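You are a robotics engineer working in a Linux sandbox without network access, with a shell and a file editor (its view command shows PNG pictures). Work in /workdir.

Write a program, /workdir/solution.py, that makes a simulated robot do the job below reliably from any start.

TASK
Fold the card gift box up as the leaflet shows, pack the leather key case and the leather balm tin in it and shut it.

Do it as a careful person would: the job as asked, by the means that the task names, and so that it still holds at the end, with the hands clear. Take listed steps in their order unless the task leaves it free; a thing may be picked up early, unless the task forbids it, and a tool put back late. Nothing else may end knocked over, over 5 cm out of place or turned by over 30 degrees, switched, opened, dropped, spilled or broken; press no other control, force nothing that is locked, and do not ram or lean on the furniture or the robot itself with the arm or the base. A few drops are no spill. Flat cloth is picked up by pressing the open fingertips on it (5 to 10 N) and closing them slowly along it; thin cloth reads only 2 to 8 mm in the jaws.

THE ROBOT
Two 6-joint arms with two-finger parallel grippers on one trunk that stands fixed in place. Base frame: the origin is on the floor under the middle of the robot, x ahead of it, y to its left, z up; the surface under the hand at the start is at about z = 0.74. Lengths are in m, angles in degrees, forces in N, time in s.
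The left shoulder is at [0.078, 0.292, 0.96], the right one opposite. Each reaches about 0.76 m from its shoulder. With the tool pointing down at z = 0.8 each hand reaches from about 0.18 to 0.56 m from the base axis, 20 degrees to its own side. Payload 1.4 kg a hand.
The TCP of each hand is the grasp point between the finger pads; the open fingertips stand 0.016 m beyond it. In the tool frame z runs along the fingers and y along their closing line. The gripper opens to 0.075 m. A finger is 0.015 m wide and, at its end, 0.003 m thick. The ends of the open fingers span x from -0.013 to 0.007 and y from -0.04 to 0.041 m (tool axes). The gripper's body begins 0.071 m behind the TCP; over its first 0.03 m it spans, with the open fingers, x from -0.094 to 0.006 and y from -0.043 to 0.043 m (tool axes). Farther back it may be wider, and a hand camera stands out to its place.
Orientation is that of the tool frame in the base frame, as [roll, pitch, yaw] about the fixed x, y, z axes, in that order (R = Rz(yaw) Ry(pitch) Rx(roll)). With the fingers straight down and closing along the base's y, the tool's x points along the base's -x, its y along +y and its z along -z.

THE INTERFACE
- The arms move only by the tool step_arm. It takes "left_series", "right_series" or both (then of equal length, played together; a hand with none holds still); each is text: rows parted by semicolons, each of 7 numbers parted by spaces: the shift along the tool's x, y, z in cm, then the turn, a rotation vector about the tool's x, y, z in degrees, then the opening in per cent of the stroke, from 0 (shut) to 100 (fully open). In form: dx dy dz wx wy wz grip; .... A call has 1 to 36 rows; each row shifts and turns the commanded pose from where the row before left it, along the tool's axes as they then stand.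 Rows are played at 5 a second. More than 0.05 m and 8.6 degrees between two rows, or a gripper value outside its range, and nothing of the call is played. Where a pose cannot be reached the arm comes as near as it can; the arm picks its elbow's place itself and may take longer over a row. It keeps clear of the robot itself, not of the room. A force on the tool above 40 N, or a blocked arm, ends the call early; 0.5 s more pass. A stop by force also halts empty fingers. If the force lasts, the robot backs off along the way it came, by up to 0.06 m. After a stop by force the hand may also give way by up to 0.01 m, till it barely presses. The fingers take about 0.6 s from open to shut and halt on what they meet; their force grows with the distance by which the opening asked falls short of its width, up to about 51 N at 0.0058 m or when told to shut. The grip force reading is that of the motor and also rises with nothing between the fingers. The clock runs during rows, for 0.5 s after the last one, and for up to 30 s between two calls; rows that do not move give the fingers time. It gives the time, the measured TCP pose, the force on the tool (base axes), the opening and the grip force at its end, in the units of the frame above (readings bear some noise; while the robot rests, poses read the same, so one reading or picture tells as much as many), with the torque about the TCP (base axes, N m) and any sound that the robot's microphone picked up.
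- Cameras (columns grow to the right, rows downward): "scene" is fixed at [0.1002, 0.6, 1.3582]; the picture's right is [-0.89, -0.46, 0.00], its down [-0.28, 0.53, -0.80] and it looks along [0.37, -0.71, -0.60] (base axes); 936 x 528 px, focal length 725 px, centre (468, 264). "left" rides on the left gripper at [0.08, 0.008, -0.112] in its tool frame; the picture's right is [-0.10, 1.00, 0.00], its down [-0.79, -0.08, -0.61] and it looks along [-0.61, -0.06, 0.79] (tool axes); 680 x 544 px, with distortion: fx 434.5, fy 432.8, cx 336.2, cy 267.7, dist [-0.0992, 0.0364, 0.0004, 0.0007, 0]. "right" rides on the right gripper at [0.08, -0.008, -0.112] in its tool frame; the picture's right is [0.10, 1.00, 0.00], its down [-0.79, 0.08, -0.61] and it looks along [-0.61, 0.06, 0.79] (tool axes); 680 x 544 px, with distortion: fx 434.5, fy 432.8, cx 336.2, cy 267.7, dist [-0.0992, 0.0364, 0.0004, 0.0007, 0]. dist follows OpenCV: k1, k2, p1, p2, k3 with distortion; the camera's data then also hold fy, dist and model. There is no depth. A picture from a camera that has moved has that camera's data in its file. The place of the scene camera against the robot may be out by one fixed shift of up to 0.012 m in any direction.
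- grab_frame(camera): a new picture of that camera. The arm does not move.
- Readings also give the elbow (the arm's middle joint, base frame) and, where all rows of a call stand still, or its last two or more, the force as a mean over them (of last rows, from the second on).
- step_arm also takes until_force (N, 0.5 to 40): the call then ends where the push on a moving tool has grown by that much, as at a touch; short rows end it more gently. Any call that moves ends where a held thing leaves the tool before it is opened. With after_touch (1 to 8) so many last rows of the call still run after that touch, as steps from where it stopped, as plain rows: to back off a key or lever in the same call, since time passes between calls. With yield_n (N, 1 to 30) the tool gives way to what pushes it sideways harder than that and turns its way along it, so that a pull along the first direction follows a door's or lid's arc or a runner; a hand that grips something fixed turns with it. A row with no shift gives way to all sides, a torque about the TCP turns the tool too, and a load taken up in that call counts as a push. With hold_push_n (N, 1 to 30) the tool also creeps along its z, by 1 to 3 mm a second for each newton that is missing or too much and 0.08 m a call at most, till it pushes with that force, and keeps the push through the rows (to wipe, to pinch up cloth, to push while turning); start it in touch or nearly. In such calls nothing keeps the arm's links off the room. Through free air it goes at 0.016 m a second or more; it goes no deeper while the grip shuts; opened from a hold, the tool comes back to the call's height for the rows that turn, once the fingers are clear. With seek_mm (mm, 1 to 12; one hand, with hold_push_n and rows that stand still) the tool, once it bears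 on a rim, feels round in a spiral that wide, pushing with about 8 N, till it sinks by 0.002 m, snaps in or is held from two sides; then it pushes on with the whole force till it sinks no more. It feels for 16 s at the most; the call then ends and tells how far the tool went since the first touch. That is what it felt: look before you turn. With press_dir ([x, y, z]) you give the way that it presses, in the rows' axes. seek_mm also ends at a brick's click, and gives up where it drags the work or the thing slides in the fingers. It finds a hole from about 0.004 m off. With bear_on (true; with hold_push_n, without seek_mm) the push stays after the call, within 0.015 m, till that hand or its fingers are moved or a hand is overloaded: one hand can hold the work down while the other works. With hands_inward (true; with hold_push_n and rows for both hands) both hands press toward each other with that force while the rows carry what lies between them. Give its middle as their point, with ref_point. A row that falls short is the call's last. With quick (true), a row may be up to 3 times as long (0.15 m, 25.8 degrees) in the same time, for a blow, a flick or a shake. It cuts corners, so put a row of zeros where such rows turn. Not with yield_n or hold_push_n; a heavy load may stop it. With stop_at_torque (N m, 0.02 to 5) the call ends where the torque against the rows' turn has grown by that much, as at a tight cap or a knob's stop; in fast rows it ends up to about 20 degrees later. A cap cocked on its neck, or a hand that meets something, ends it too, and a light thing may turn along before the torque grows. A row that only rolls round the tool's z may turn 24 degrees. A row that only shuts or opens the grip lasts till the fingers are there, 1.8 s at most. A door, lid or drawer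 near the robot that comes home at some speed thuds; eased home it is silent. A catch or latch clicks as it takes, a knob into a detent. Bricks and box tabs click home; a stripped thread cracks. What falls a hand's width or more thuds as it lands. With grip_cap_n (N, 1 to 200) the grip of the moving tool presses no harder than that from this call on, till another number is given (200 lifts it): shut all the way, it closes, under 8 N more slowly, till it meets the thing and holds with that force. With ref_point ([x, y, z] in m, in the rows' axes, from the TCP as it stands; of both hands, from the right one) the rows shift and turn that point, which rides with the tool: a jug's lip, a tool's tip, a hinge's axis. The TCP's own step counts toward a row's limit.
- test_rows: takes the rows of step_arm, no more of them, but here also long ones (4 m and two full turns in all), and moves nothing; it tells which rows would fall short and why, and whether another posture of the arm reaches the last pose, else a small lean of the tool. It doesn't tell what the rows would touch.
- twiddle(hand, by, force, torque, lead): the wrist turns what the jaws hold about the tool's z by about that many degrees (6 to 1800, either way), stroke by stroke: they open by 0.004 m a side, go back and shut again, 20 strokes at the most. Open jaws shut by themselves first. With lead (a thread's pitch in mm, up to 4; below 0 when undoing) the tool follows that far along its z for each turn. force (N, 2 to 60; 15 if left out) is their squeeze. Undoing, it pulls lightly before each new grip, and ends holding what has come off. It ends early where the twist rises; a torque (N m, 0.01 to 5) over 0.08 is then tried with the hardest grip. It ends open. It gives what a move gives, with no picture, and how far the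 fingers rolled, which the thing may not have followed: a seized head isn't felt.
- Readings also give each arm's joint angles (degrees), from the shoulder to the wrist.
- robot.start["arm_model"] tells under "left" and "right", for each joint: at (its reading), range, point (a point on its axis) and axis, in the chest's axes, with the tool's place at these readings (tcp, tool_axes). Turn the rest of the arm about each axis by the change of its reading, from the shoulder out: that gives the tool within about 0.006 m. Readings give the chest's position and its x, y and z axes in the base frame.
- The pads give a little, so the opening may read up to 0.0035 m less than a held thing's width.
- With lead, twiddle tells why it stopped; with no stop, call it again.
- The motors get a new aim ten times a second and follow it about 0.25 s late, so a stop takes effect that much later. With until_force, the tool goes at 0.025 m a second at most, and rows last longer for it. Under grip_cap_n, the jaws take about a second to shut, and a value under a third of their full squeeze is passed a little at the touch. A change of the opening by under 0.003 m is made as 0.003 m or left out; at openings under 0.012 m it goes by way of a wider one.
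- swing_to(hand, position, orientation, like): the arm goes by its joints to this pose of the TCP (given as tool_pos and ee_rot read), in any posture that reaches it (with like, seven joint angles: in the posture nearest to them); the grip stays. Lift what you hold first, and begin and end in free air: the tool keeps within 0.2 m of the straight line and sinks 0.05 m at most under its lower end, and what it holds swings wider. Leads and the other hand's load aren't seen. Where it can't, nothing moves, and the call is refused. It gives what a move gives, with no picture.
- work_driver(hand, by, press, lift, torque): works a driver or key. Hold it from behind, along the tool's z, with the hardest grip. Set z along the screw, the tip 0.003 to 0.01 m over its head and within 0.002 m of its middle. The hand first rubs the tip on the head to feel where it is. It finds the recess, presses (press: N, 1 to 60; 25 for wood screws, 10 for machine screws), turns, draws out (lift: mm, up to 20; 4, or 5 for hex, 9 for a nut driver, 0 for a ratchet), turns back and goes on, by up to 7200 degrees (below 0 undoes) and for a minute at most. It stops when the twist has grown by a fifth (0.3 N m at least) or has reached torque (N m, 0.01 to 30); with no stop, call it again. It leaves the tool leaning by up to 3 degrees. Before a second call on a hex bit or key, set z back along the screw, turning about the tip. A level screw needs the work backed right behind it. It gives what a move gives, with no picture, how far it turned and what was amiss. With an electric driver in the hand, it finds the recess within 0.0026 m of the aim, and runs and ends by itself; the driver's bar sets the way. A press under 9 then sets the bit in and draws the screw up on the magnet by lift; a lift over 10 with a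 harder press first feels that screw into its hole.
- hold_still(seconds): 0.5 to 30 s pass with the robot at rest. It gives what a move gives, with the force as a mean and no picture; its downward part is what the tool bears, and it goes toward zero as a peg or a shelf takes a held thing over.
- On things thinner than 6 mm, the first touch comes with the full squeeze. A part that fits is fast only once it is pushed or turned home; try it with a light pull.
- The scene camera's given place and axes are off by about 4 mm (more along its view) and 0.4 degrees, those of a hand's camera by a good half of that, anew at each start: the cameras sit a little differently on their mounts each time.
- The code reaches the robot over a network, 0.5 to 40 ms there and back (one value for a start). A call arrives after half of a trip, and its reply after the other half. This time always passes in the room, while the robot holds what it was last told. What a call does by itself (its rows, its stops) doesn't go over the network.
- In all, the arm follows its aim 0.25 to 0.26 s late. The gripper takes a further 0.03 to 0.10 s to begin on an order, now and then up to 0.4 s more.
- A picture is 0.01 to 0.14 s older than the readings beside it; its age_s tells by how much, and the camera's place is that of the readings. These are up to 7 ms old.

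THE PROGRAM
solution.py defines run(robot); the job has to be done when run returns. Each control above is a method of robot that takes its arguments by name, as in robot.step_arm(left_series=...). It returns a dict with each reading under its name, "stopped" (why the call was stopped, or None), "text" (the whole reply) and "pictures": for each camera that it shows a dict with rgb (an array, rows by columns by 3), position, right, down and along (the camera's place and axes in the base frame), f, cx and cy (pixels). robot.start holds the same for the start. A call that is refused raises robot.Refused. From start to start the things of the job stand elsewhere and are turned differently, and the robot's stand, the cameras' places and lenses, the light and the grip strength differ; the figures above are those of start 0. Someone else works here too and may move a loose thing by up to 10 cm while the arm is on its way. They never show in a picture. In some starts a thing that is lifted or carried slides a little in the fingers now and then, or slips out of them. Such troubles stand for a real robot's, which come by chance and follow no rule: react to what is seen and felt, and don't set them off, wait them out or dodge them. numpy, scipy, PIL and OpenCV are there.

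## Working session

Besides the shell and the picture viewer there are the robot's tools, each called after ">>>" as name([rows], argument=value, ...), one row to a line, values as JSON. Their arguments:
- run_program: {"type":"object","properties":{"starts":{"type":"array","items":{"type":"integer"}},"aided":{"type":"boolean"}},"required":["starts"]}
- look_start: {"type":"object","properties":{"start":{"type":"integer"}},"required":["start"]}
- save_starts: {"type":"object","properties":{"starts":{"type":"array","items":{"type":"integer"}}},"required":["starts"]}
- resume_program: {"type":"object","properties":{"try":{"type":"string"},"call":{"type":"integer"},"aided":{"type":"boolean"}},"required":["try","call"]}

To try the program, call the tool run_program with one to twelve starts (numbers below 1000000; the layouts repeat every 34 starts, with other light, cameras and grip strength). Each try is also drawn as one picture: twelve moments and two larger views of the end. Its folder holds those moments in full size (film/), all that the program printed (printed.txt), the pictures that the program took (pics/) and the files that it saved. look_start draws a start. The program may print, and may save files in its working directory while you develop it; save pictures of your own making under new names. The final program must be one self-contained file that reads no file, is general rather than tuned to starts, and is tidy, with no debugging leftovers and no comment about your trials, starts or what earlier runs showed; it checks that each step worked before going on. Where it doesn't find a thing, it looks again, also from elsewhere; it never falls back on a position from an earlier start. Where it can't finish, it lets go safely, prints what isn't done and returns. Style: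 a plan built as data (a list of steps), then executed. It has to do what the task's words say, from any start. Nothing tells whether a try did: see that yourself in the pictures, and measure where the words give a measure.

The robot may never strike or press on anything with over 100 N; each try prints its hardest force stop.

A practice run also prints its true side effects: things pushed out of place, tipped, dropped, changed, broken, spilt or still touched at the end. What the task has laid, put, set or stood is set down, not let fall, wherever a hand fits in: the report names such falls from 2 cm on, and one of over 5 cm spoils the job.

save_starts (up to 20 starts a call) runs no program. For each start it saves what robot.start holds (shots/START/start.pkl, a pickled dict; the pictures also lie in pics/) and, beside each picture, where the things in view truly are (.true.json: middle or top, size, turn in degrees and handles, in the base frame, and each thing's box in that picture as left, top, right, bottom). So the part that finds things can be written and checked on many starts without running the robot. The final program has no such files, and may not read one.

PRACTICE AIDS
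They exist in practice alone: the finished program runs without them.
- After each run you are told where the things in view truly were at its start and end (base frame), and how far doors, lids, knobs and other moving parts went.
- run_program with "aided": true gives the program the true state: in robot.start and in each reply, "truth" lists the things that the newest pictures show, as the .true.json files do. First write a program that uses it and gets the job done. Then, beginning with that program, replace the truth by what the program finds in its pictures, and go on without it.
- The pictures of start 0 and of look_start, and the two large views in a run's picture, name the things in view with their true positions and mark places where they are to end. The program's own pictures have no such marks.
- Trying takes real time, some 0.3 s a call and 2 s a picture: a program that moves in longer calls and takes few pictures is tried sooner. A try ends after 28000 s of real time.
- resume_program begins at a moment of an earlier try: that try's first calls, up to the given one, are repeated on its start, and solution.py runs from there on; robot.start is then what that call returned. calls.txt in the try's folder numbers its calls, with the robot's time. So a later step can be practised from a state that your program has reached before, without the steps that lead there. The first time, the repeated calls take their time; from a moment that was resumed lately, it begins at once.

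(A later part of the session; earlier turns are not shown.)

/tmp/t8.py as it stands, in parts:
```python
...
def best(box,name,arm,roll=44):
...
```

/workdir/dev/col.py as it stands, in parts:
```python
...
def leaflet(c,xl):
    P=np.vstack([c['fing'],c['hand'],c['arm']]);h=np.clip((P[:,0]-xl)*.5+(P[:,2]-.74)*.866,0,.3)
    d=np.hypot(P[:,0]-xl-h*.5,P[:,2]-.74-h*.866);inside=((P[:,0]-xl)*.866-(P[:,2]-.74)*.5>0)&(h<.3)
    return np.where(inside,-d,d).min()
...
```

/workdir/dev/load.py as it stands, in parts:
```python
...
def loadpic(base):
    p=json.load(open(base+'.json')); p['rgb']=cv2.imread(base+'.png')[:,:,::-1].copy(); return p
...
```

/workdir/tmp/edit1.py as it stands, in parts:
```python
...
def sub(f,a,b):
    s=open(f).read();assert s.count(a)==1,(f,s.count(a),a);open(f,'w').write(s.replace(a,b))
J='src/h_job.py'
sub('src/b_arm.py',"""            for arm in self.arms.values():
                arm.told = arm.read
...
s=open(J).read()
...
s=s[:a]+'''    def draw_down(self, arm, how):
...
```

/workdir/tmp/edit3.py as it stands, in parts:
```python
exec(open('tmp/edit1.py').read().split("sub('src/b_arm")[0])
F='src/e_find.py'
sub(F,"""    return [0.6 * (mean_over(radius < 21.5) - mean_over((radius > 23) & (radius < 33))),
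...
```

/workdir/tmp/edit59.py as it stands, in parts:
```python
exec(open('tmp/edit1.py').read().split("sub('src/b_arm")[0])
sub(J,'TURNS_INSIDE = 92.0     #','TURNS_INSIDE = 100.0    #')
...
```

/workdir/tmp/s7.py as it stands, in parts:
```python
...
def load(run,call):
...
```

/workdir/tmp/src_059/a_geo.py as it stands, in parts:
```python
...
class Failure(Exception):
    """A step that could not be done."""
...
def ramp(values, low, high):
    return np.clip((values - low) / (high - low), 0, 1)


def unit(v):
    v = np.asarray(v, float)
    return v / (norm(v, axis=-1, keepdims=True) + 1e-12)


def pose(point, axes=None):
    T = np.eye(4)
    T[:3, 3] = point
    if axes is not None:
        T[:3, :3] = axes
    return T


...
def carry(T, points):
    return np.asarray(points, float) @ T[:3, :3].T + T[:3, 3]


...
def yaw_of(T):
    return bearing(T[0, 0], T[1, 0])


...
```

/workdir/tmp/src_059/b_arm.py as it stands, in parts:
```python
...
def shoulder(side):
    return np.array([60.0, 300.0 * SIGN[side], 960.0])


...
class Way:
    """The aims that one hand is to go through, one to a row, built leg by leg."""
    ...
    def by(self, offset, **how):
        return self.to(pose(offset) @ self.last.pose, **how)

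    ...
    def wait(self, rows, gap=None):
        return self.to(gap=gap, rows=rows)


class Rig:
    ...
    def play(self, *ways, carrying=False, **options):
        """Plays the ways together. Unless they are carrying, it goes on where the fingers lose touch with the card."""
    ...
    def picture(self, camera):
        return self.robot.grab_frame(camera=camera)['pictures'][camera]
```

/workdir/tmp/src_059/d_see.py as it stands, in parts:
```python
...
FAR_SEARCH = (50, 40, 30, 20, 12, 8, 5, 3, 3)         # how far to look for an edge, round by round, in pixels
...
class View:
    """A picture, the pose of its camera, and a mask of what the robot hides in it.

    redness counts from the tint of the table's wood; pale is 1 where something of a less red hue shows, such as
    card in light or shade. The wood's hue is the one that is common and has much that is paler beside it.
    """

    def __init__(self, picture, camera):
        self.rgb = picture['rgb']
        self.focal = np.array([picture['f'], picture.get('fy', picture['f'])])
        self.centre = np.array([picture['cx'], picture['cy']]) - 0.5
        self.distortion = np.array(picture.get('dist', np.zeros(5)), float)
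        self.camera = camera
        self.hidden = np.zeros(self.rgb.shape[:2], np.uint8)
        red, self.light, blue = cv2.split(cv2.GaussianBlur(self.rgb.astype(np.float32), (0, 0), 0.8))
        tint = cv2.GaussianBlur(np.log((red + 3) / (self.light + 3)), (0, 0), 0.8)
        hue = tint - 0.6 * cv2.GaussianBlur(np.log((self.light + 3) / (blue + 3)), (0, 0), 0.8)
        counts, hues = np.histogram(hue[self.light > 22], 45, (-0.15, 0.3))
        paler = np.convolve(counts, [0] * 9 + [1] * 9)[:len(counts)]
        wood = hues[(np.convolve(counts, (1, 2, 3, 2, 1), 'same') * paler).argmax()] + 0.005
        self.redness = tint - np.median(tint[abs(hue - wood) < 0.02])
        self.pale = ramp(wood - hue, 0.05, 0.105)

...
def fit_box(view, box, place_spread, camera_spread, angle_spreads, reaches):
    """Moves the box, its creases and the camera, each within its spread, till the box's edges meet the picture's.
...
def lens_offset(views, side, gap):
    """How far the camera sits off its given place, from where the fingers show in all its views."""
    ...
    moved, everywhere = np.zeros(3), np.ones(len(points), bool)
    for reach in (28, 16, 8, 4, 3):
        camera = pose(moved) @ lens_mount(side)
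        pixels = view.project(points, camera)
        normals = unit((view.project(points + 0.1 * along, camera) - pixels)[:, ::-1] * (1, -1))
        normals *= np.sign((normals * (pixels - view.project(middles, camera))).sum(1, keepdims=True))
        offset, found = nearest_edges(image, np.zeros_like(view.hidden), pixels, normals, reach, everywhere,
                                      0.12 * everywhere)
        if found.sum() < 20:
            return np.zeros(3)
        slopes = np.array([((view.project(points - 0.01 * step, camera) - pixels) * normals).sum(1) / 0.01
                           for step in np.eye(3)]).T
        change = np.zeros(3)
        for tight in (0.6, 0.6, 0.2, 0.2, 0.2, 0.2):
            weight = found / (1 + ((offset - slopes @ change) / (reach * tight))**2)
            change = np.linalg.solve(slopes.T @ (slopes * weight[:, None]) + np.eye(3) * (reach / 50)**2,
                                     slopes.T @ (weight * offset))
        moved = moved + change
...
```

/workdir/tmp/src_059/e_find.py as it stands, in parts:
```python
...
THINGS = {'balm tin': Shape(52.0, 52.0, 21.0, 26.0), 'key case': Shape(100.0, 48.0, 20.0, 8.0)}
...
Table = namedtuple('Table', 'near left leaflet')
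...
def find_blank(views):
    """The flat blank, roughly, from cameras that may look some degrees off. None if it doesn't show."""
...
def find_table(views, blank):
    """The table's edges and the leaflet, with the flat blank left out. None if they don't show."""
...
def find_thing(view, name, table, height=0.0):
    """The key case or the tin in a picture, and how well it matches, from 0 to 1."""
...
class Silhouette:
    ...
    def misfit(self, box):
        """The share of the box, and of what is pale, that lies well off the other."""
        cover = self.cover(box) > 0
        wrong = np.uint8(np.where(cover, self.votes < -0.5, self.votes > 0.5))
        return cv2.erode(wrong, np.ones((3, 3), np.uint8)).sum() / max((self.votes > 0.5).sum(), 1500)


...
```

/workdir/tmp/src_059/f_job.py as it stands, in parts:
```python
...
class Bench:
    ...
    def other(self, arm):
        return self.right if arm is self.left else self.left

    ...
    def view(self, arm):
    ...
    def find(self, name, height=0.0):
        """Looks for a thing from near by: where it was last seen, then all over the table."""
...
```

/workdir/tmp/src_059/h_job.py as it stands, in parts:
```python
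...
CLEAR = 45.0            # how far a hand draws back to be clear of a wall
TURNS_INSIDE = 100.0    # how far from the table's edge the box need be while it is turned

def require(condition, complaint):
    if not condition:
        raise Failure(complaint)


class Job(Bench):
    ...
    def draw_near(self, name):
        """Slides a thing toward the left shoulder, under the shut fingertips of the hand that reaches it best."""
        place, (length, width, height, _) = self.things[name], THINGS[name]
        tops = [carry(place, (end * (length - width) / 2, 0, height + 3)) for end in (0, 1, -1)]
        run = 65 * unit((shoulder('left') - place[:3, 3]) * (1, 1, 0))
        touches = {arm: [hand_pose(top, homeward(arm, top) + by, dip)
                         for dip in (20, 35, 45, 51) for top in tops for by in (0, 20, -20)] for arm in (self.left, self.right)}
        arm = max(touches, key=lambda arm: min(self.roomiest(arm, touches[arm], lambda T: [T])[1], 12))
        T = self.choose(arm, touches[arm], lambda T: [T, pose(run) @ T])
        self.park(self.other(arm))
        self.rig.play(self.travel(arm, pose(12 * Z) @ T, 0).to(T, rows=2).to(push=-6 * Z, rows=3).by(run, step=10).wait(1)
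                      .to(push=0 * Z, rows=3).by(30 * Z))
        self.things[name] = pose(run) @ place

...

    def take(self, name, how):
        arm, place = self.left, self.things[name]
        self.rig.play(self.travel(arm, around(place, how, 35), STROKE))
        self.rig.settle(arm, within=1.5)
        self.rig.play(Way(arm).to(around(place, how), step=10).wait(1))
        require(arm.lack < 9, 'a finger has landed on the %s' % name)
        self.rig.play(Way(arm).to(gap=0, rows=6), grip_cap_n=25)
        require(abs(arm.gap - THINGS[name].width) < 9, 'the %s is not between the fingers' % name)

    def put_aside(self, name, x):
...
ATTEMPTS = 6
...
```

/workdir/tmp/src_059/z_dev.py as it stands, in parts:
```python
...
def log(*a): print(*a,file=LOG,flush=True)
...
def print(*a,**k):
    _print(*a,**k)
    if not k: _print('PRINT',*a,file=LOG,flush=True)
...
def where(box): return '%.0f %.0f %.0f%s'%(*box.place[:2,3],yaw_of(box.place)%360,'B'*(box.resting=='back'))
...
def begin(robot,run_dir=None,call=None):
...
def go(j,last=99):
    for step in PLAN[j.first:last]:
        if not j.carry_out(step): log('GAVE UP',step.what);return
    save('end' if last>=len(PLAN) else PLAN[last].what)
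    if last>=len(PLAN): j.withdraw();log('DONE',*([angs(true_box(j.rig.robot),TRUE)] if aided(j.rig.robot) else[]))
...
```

```bash
cd /workdir && python3 - <<'E'
exec(open('tmp/edit1.py').read().split("sub('src/b_arm")[0])
sub('src/d_see.py',"""    card in light or shade. The wood's hue is the one that is common and has much that is paler beside it.
    \"\"\"

    def __init__(self, picture, camera):
        self.rgb = picture['rgb']
""","""    card in light or shade. The wood's hue is the one that is common and has much that is paler beside it.
    Of a burnt-out picture only the brightest levels count, and only their blue tells card from wood.
    \"\"\"

    def __init__(self, picture, camera):
        self.burnt = (picture['rgb'][..., 1] > 250).mean() > 0.45
        self.rgb = np.interp(picture['rgb'], (0, 190, 255), (0, 30, 255)) if self.burnt else picture['rgb']
""")
sub('src/d_see.py',"""        hue = tint - 0.6""","""        if self.burnt:
            self.light, self.redness, self.pale = blue, tint, ramp(blue, 210, 245)
            return
        hue = tint - 0.6""")
sub('src/e_find.py',"""        \"\"\"The share of the box, and of what is pale, that lies well off the other.\"\"\"
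        cover = self.cover(box) > 0
        wrong = np.uint8(np.where(cover, self.votes < -0.5, self.votes > 0.5))
""","""        \"\"\"The share of the box, and of what is pale and cannot be glare, that lies well off the other.\"\"\"
        cover = self.cover(box) > 0
        wrong = np.uint8(np.where(cover, self.votes < -0.5, (self.votes > 0.5) & ~self.view.burnt))
""")
E
cat > tmp/burn.py <<'E'
def burn(rgb,gain=None):
    a=rgb/255.;lin=np.where(a<.04045,a/12.92,((a+.055)/1.055)**2.4)
    lin=np.clip(lin*gain,0,1)
    return np.uint8(np.round(255*np.where(lin<.0031308,12.92*lin,1.055*lin**(1/2.4)-.055)))
E
python3 - <<'E'
exec(open('/workdir/dev/load.py').read());exec(open('/workdir/tmp/burn.py').read())
S=[]
for f in glob.glob('/workdir/runs/05[6-9]_*/pics/*_[lr]*.png')[::3]:
    S.append(((cv2.imread(f)[::4,::4,1]>250).mean(),f[14:]))
S.sort(reverse=True);print(len(S));print([ '%.2f'%s for s,f in S if '201' in f.split('/')[0] and 'right' in f]);print([('%.2f'%s,f) for s,f in S if 'start201' not in f][:4])
a=cv2.imread('/workdir/runs/058_start167/pics/007_right.png');b=cv2.imread('/workdir/runs/059_start201/pics/007_right.png')
print(np.percentile(a[60:90,350:500].reshape(-1,3),[10,50,90],axis=0),np.percentile(b[80:110,350:500].reshape(-1,3),[10,50,90],axis=0))
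c=cv2.imread('/workdir/runs/059_start170/pics/007_right.png')
cv2.imwrite('/workdir/tmp/s201.png',np.hstack([b,burn(a,35),burn(c,14)])[::2,::2])
E
```

```text
1003
['0.82', '0.76', '0.68', '0.67']
[('0.13', '059_start196/pics/024_right.png'), ('0.08', '059_start174/pics/056_left.png'), ('0.08', '059_start174/pics/142_left.png'), ('0.07', '059_start174/pics/122_left.png')]
[[13. 24. 37.]
 [37. 55. 77.]
 [77. 87. 96.]] [[216. 253. 253.]
 [230. 255. 255.]
 [240. 255. 255.]]
```

View /workdir/tmp/s201.png

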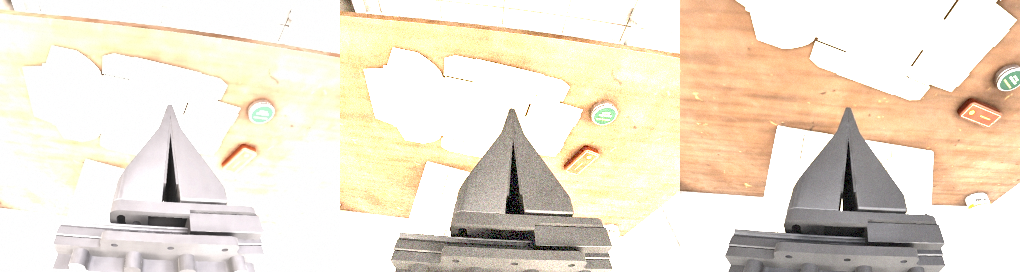

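```bash
cd /workdir && sed -i 's/.mean() > 0.45$/.mean() > 0.35/' src/d_see.py && cat > dev/evb.py <<'E'
src=open('/workdir/dev/ev.py').read()
exec(src.split("if __name__")[0]);exec(open('/workdir/tmp/burn.py').read())
_lv=loadview
def loadview(f):
    v,t,p,d=_lv(f);w=d['view']
    wood=np.median(w['rgb'][...,2][(v.pale<.1)&(v.hidden==0)&(v.light>25)])
    g=((225/255+.055)/1.055)**2.4/((wood/255+.055)/1.055)**2.4
    u=View(dict(rgb=burn(cv2.GaussianBlur(w['rgb'],(0,0),.6),g),f=w['focal'][0],fy=w['focal'][1],cx=w['centre'][0]+.5,cy=w['centre'][1]+.5,dist=w['distortion']),w['camera']);u.hidden=w['hidden']
    if not u.burnt: print('not burnt',f,(u.rgb[...,1]>250).mean())
    return u,t,p,d
exec("if __name__"+src.split("if __name__")[1])
E
time python3 dev/evb.py 059_start170,059_start183,059_start197,059_start189 2>&1 | tail -50
```

```text
059_start170:080 0 [-1.  1.] -0.1 {'side-': 12} m0.000 q0.54
059_start170:152 0 [-1.  1.] 0.2 {'side+': -1, 'side-': 3} m0.014 q0.62
059_start170:173 0 [1. 0.] 0.2 {'back ear+': 2, 'back ear-': 0} m0.020 q0.62
059_start170:175 0 [0. 1.] -0.0 {} m0.021 q0.58
059_start170:190 0 [ 1. -3.] -0.1 {'front': 2} m0.020 q0.50
059_start170:214 0 [-1. -4.] -0.3 {'front': -9} m0.024 q0.39
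059_start170:226 0 [ 1. -5.] 0.0 {} m0.036 q0.39
059_start170:369 0 [ 2. -5.] 0.4 {'back': -2, 'lid': 2} m0.014 q0.42
059_start170:386 0 [-3. -5.] -0.0 {'back': -5, 'lid': 1} m0.000 q0.61
059_start183:241 0 [ 1. -3.] 0.1 {'front': 2} m0.021 q0.42
059_start183:258 0 [-0.  0.] -0.3 {'front': -11} m0.014 q0.40
059_start183:270 0 [ 3. -4.] 0.2 {} m0.027 q0.38
059_start183:327 0 [1. 2.] 0.4 {'wing-': 9} m0.000 q0.60
059_start183:370 0 [ 2. -2.] 0.0 {'back': -1} m0.013 q0.53
059_start189:177 0 [2. 1.] 0.2 {'back ear+': 2, 'back ear-': 1} m0.013 q0.57
059_start189:179 0 [2. 1.] 0.1 {} m0.012 q0.46
059_start189:194 0 [ 0. -3.] 0.0 {'front': 2} m0.021 q0.49
059_start189:215 0 [ 0. -1.] -0.0 {'front': -11} m0.024 q0.41
059_start189:227 0 [ 2. -6.] -0.2 {} m0.028 q0.35
059_start197:088 0 [0. 3.] -0.5 {'side-': 23} m0.000 q0.35
059_start197:177 0 [ 1. -1.] -0.2 {'front ear+': -9, 'front ear-': -4} m0.016 q0.53
059_start197:206 0 [-5. -1.] -0.9 {'back ear+': -4, 'back ear-': 0} m0.005 q0.37
059_start197:224 0 [-0.  1.] 0.1 {'front': 1} m0.034 q0.32
059_start197:241 0 [3. 1.] 0.5 {'front': -20} m0.002 q0.26
059_start197:413 0 [-3. -5.] -0.5 {'back': -3, 'lid': 0} m0.001 q0.54
122 looks 25 bad; median err 2.3, time 1.0 s
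real	1m8.869s
user	2m12.880s
sys	0m1.362s
```

```bash
cd /workdir && cat > tmp/t201.py <<'E'
exec(open('/workdir/dev/evb.py').read().split('exec("if __name__')[0])
for r in range(4):
    fs=sorted(glob.glob('/workdir/runs/059_start201/views/*.pkl'))[6*r:6*r+6]
    V=[_lv(f)[0] for f in fs];t=_lv(fs[-1])[1]
    b=find_blank(V);print([v.burnt for v in V],b and b.place[:2,3],b and yaw_of(b.place),t.place[:2,3],yaw_of(t.place))
    print(' shares',['%.2f'%fit_box(v,b,(.01,.01),(15,5),{},FAR_SEARCH).share for v in V])
    T=find_table(V,b);print(' table',T and (T.near,T.left,T.leaflet[:2,3],yaw_of(T.leaflet)))
    if T:
        for n in THINGS: print(' ',n,[('%.2f'%s,P[:2,3].tolist()) for s,P in (find_thing(v,n,T) for v in V)])
for run in ('059_start170','059_start183','059_start197'):
    for l in open('/workdir/runs/%s/log.txt'%run):
        if ' find ' in l and 'err' in l:
            n=int(l.split()[0]);name='key case' if 'key' in l else 'balm tin'
            v,t,p,d=loadview('/workdir/runs/%s/views/%03d.pkl'%(run,n));s,P=find_thing(v,name,Table(*d['table']))
            print(l.strip()[:50],'| burnt %.2f'%s,P[:2,3],round(yaw_of(P)))
E
python3 tmp/t201.py
```

```text
[np.False_, np.True_, np.False_, np.True_, np.False_, np.True_] [ 516. -156.] 174.0 [ 534.  -168.8] 173.05106297459773
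 shares ['0.63', '0.90', '1.00', '0.95', '1.00', '0.78']
 table (np.float64(324.0), np.float64(424.0), array([ 756., -156.]), np.float64(-24.000000000000004))
  balm tin [('0.53', [436.0, 52.0]), ('0.00', [326.0, -600.0]), ('0.54', [460.0, 40.0]), ('0.75', [466.0, 62.0]), ('0.57', [468.0, 44.0]), ('0.76', [466.0, 62.0])]
  key case [('0.52', [592.0, 42.0]), ('0.46', [636.0, 44.0]), ('0.14', [452.0, 18.0]), ('0.48', [604.0, 32.0]), ('0.79', [630.0, 30.0]), ('0.45', [610.0, 28.0])]
[np.False_, np.True_, np.False_, np.True_, np.False_, np.True_] [ 522. -156.] 174.0 [ 534.  -168.8] 173.05106297459773
 shares ['0.14', '0.92', '1.00', '0.94', '1.00', '0.79']
 table (np.float64(328.0), np.float64(428.0), array([ 756., -152.]), np.float64(-22.0))
  balm tin [('0.44', [438.0, 58.0]), ('0.00', [330.0, -600.0]), ('0.65', [460.0, 46.0]), ('0.75', [468.0, 64.0]), ('0.48', [468.0, 50.0]), ('0.00', [330.0, -600.0])]
  key case [('0.55', [594.0, 46.0]), ('0.40', [634.0, 30.0]), ('0.31', [620.0, 34.0]), ('0.48', [608.0, 32.0]), ('0.80', [630.0, 38.0]), ('0.51', [624.0, 64.0])]
[np.False_, np.True_, np.False_, np.True_, np.False_, np.True_] [ 516. -156.] 174.0 [ 534.  -168.8] 173.05106297459773
 shares ['0.10', '0.94', '1.00', '0.96', '1.00', '0.94']
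 table (np.float64(316.0), np.float64(424.0), array([ 756., -160.]), np.float64(-24.000000000000004))
  balm tin [('0.28', [430.0, 54.0]), ('0.24', [318.0, -196.0]), ('0.49', [456.0, 38.0]), ('0.75', [468.0, 64.0]), ('0.49', [464.0, 42.0]), ('0.77', [466.0, 64.0])]
  key case [('0.49', [580.0, 46.0]), ('0.43', [634.0, 30.0]), ('0.32', [616.0, 28.0]), ('0.49', [608.0, 34.0]), ('0.79', [626.0, 30.0]), ('0.45', [612.0, 30.0])]
[np.False_, np.True_, np.False_, np.True_, np.False_, np.True_] [ 528. -162.] 174.0 [ 534.  -168.8] 173.05106297459773
 shares ['0.00', '0.96', '0.99', '0.92', '0.99', '0.84']
 table (np.float64(332.0), np.float64(432.0), array([ 756., -140.]), np.float64(-18.0))
  balm tin [('0.00', [536.0, 328.0]), ('0.00', [334.0, -600.0]), ('0.62', [454.0, 50.0]), ('0.78', [472.0, 66.0]), ('0.38', [462.0, 54.0]), ('0.00', [334.0, -600.0])]
  key case [('0.35', [574.0, 80.0]), ('0.26', [706.0, -260.0]), ('0.67', [612.0, 40.0]), ('0.46', [616.0, 34.0]), ('0.77', [622.0, 42.0]), ('0.52', [630.0, 68.0])]
45 find balm tin 0.71 [394 198] 0 err [-1 5] -0 z7 | burnt 0.71 [394. 198.] 0
53 find balm tin 0.78 [338 374] 0 err [-3 5] -0 z7 | burnt 0.79 [338. 374.] 0
55 find key case 0.73 [490 190] 74 err [-2 6] -0 z | burnt 0.76 [490. 190.] 75
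63 find key case 0.74 [446 374] 2 err [-4 5] 1 z75 | burnt 0.70 [446. 376.] 2
343 find key case 0.73 [446 376] 2 err [-4 7] 1 z7 | burnt 0.72 [446. 376.] 2
354 find key case 0.71 [436 20] 88 err [0 3] -1 z7 | burnt 0.80 [438.  18.] 88
356 find balm tin 0.77 [340 374] 0 err [-1 5] -0 z | burnt 0.79 [340. 374.] 0
367 find balm tin 0.75 [370 22] 0 err [1 2] 0 z753 | burnt 0.80 [370.  20.] 0
45 find balm tin 0.79 [468 248] 0 err [-3 3] 0 z75 | burnt 0.80 [468. 248.] 0
54 find balm tin 0.72 [340 374] 0 err [-2 6] 0 z75 | burnt 0.80 [340. 374.] 0
56 find key case 0.73 [572 228] 140 err [-2 4] 0 z | burnt 0.66 [572. 228.] 140
66 find key case 0.68 [448 370] 2 err [-1 3] -1 z7 | burnt 0.65 [448. 372.] 3
380 find key case 0.78 [448 372] 2 err [-1 5] -1 z | burnt 0.65 [448. 372.] 2
394 find key case 0.74 [430 20] 92 err [-2 1] 0 z7 | burnt 0.80 [432.  18.] 92
396 find balm tin 0.73 [340 372] 0 err [-2 4] 0 z7 | burnt 0.79 [340. 372.] 0
406 find balm tin 0.78 [366 16] 0 err [0 0] -0 z75 | burnt 0.79 [366.  14.] 0
45 find balm tin 0.78 [550 224] 0 err [-5 4] -0 z7 | burnt 0.80 [550. 224.] 0
53 find balm tin 0.79 [436 374] 0 err [-5 6] -0 z7 | burnt 0.80 [436. 374.] 0
55 find key case 0.67 [644 246] 111 err [-6 9] 0 z | burnt 0.62 [644. 244.] 111
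64 find key case 0.64 [546 374] -2 err [-6 6] -1 z | burnt 0.63 [546. 376.] 2
371 find key case 0.68 [546 374] -2 err [-6 6] -1  | burnt 0.67 [546. 374.] -2
383 find key case 0.67 [500 18] 92 err [-1 3] 1 z7 | burnt 0.77 [502.  16.] 92
385 find balm tin 0.76 [438 374] 0 err [-3 6] -0 z | burnt 0.79 [438. 374.] 0
396 find balm tin 0.79 [436 16] 0 err [-1 -1] 0 z7 | burnt 0.72 [440.  16.] 0
```

```bash
cd /workdir && grep -h calibrated runs/058_start167/log.txt | cut -c1-120; python3 - <<'E'
exec(open('tmp/edit1.py').read().split("sub('src/b_arm")[0])
J='src/h_job.py'
sub(J,'''        """Slides a thing toward the left shoulder, under the shut fingertips of the hand that reaches it best."""
        place, (length, width, height, _) = self.things[name], THINGS[name]
        tops = [carry(place, (end * (length - width) / 2, 0, height + 3)) for end in (0, 1, -1)]
        run = 65 * unit((shoulder('left') - place[:3, 3]) * (1, 1, 0))
''','''        """Slides a thing toward the left shoulder, under the shut fingertips of the hand that reaches it best.

        They press on its far half, so that it doesn't tip.
        """
        place, (length, width, height, _) = self.things[name], THINGS[name]
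        run = 65 * unit((shoulder('left') - place[:3, 3]) * (1, 1, 0))
        tops = [carry(place, (end * (length - width) / 2, 0, height + 3)) - BEYOND * unit(run) for end in (0, 1, -1)]
''')
sub(J,'''    def take(self, name, how):
''','''    def lay_flat(self, arm):
        """Slides the key case, which stands on its edge between the fingers, into good reach and pushes it over outward."""
        inward, across = (shoulder(arm.side) - arm.pose[:3, 3]) * (1, 1, 0), unit(arm.pose[:3, 1] * (1, 1, 0))
        way = Way(arm).by(np.clip(norm(inward) - 480, 0, 90) * unit(inward), step=10).wait(3, 50).by(30 * Z, step=10)
        self.rig.play(way.by(-50 * np.sign(across @ inward) * across, step=8).wait(1).by(40 * Z))

    def take(self, name, how):
''')
sub(J,'''        require(abs(arm.gap - THINGS[name].width) < 9, 'the %s is not between the fingers' % name)
''','''        if name == 'key case' and abs(arm.gap - THINGS[name].height) < 4:
            self.lay_flat(arm)
            raise Failure('the key case stood on its edge')
        require(abs(arm.gap - THINGS[name].width) < 9, 'the %s is not between the fingers' % name)
''')
sub(J,'''TURNS_INSIDE = 100.0 ''','''BEYOND = 12.0
TURNS_INSIDE = 100.0 ''')
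E
cat > dev/x30.py <<'E'
import json
def is_start(robot,d):
    return all(norm(np.array(robot.start['pictures'][c]['position'])-json.load(open('/workdir/%s/pics/000_%s.json'%(d,c)))['position'])<2e-4 for c in('left','right','scene'))
def experiment(robot):
    global ATTEMPTS,BEYOND
    j=begin(robot)
    if is_start(robot,'runs/059_start174'):
        BEYOND=0;log('OLD DRAG');return go(j,3)
    if is_start(robot,'runs/059_start201'): return go(j,3)
    go(j,2);j.first=2
    j.find('key case');j.draw_near('key case');j.find('key case')
    go(j,3)
E
dev/mk.sh dev/x30.py; cat runs/059_start174/pics/000_scene.json | cut -c1-80; python3 - <<'E'
exec(open('/workdir/dev/load.py').read())
p=loadpic('/workdir/runs/059_start201/pics/000_right');v=View(p,np.eye(4));print(v.burnt,lens_offset([v],'right',75))
E
```

```text
  9 calibrated 6 miss 0.84 530 -167 174 table [320 448 764 -148 -14] line 400 gauge [-4 2] 0.6 lens [0. 0. 0.] [0. 0. 0.
  44 calibrated 22 miss 1.23 533 -174 173 table [328 440 768 -160 -14] line 400 gauge [-1 -5] -0.5 lens [-3.  -0.2 -1. ]
{"position": [0.3037, -1.1418, 1.6652], "right": [0.9742, -0.2258, 0.0], "down":
True [ 4.41 -2.81 -8.83]
```

```bash
cd /workdir && python3 - <<'E'
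exec(open('tmp/edit1.py').read().split("sub('src/b_arm")[0])
sub('src/d_see.py',"        if found.sum() < 20:\n            return np.zeros(3)","        if view.burnt or found.sum() < 20:\n            return np.zeros(3)")
E
dev/mk.sh dev/x30.py
```

```text
(no output)
```

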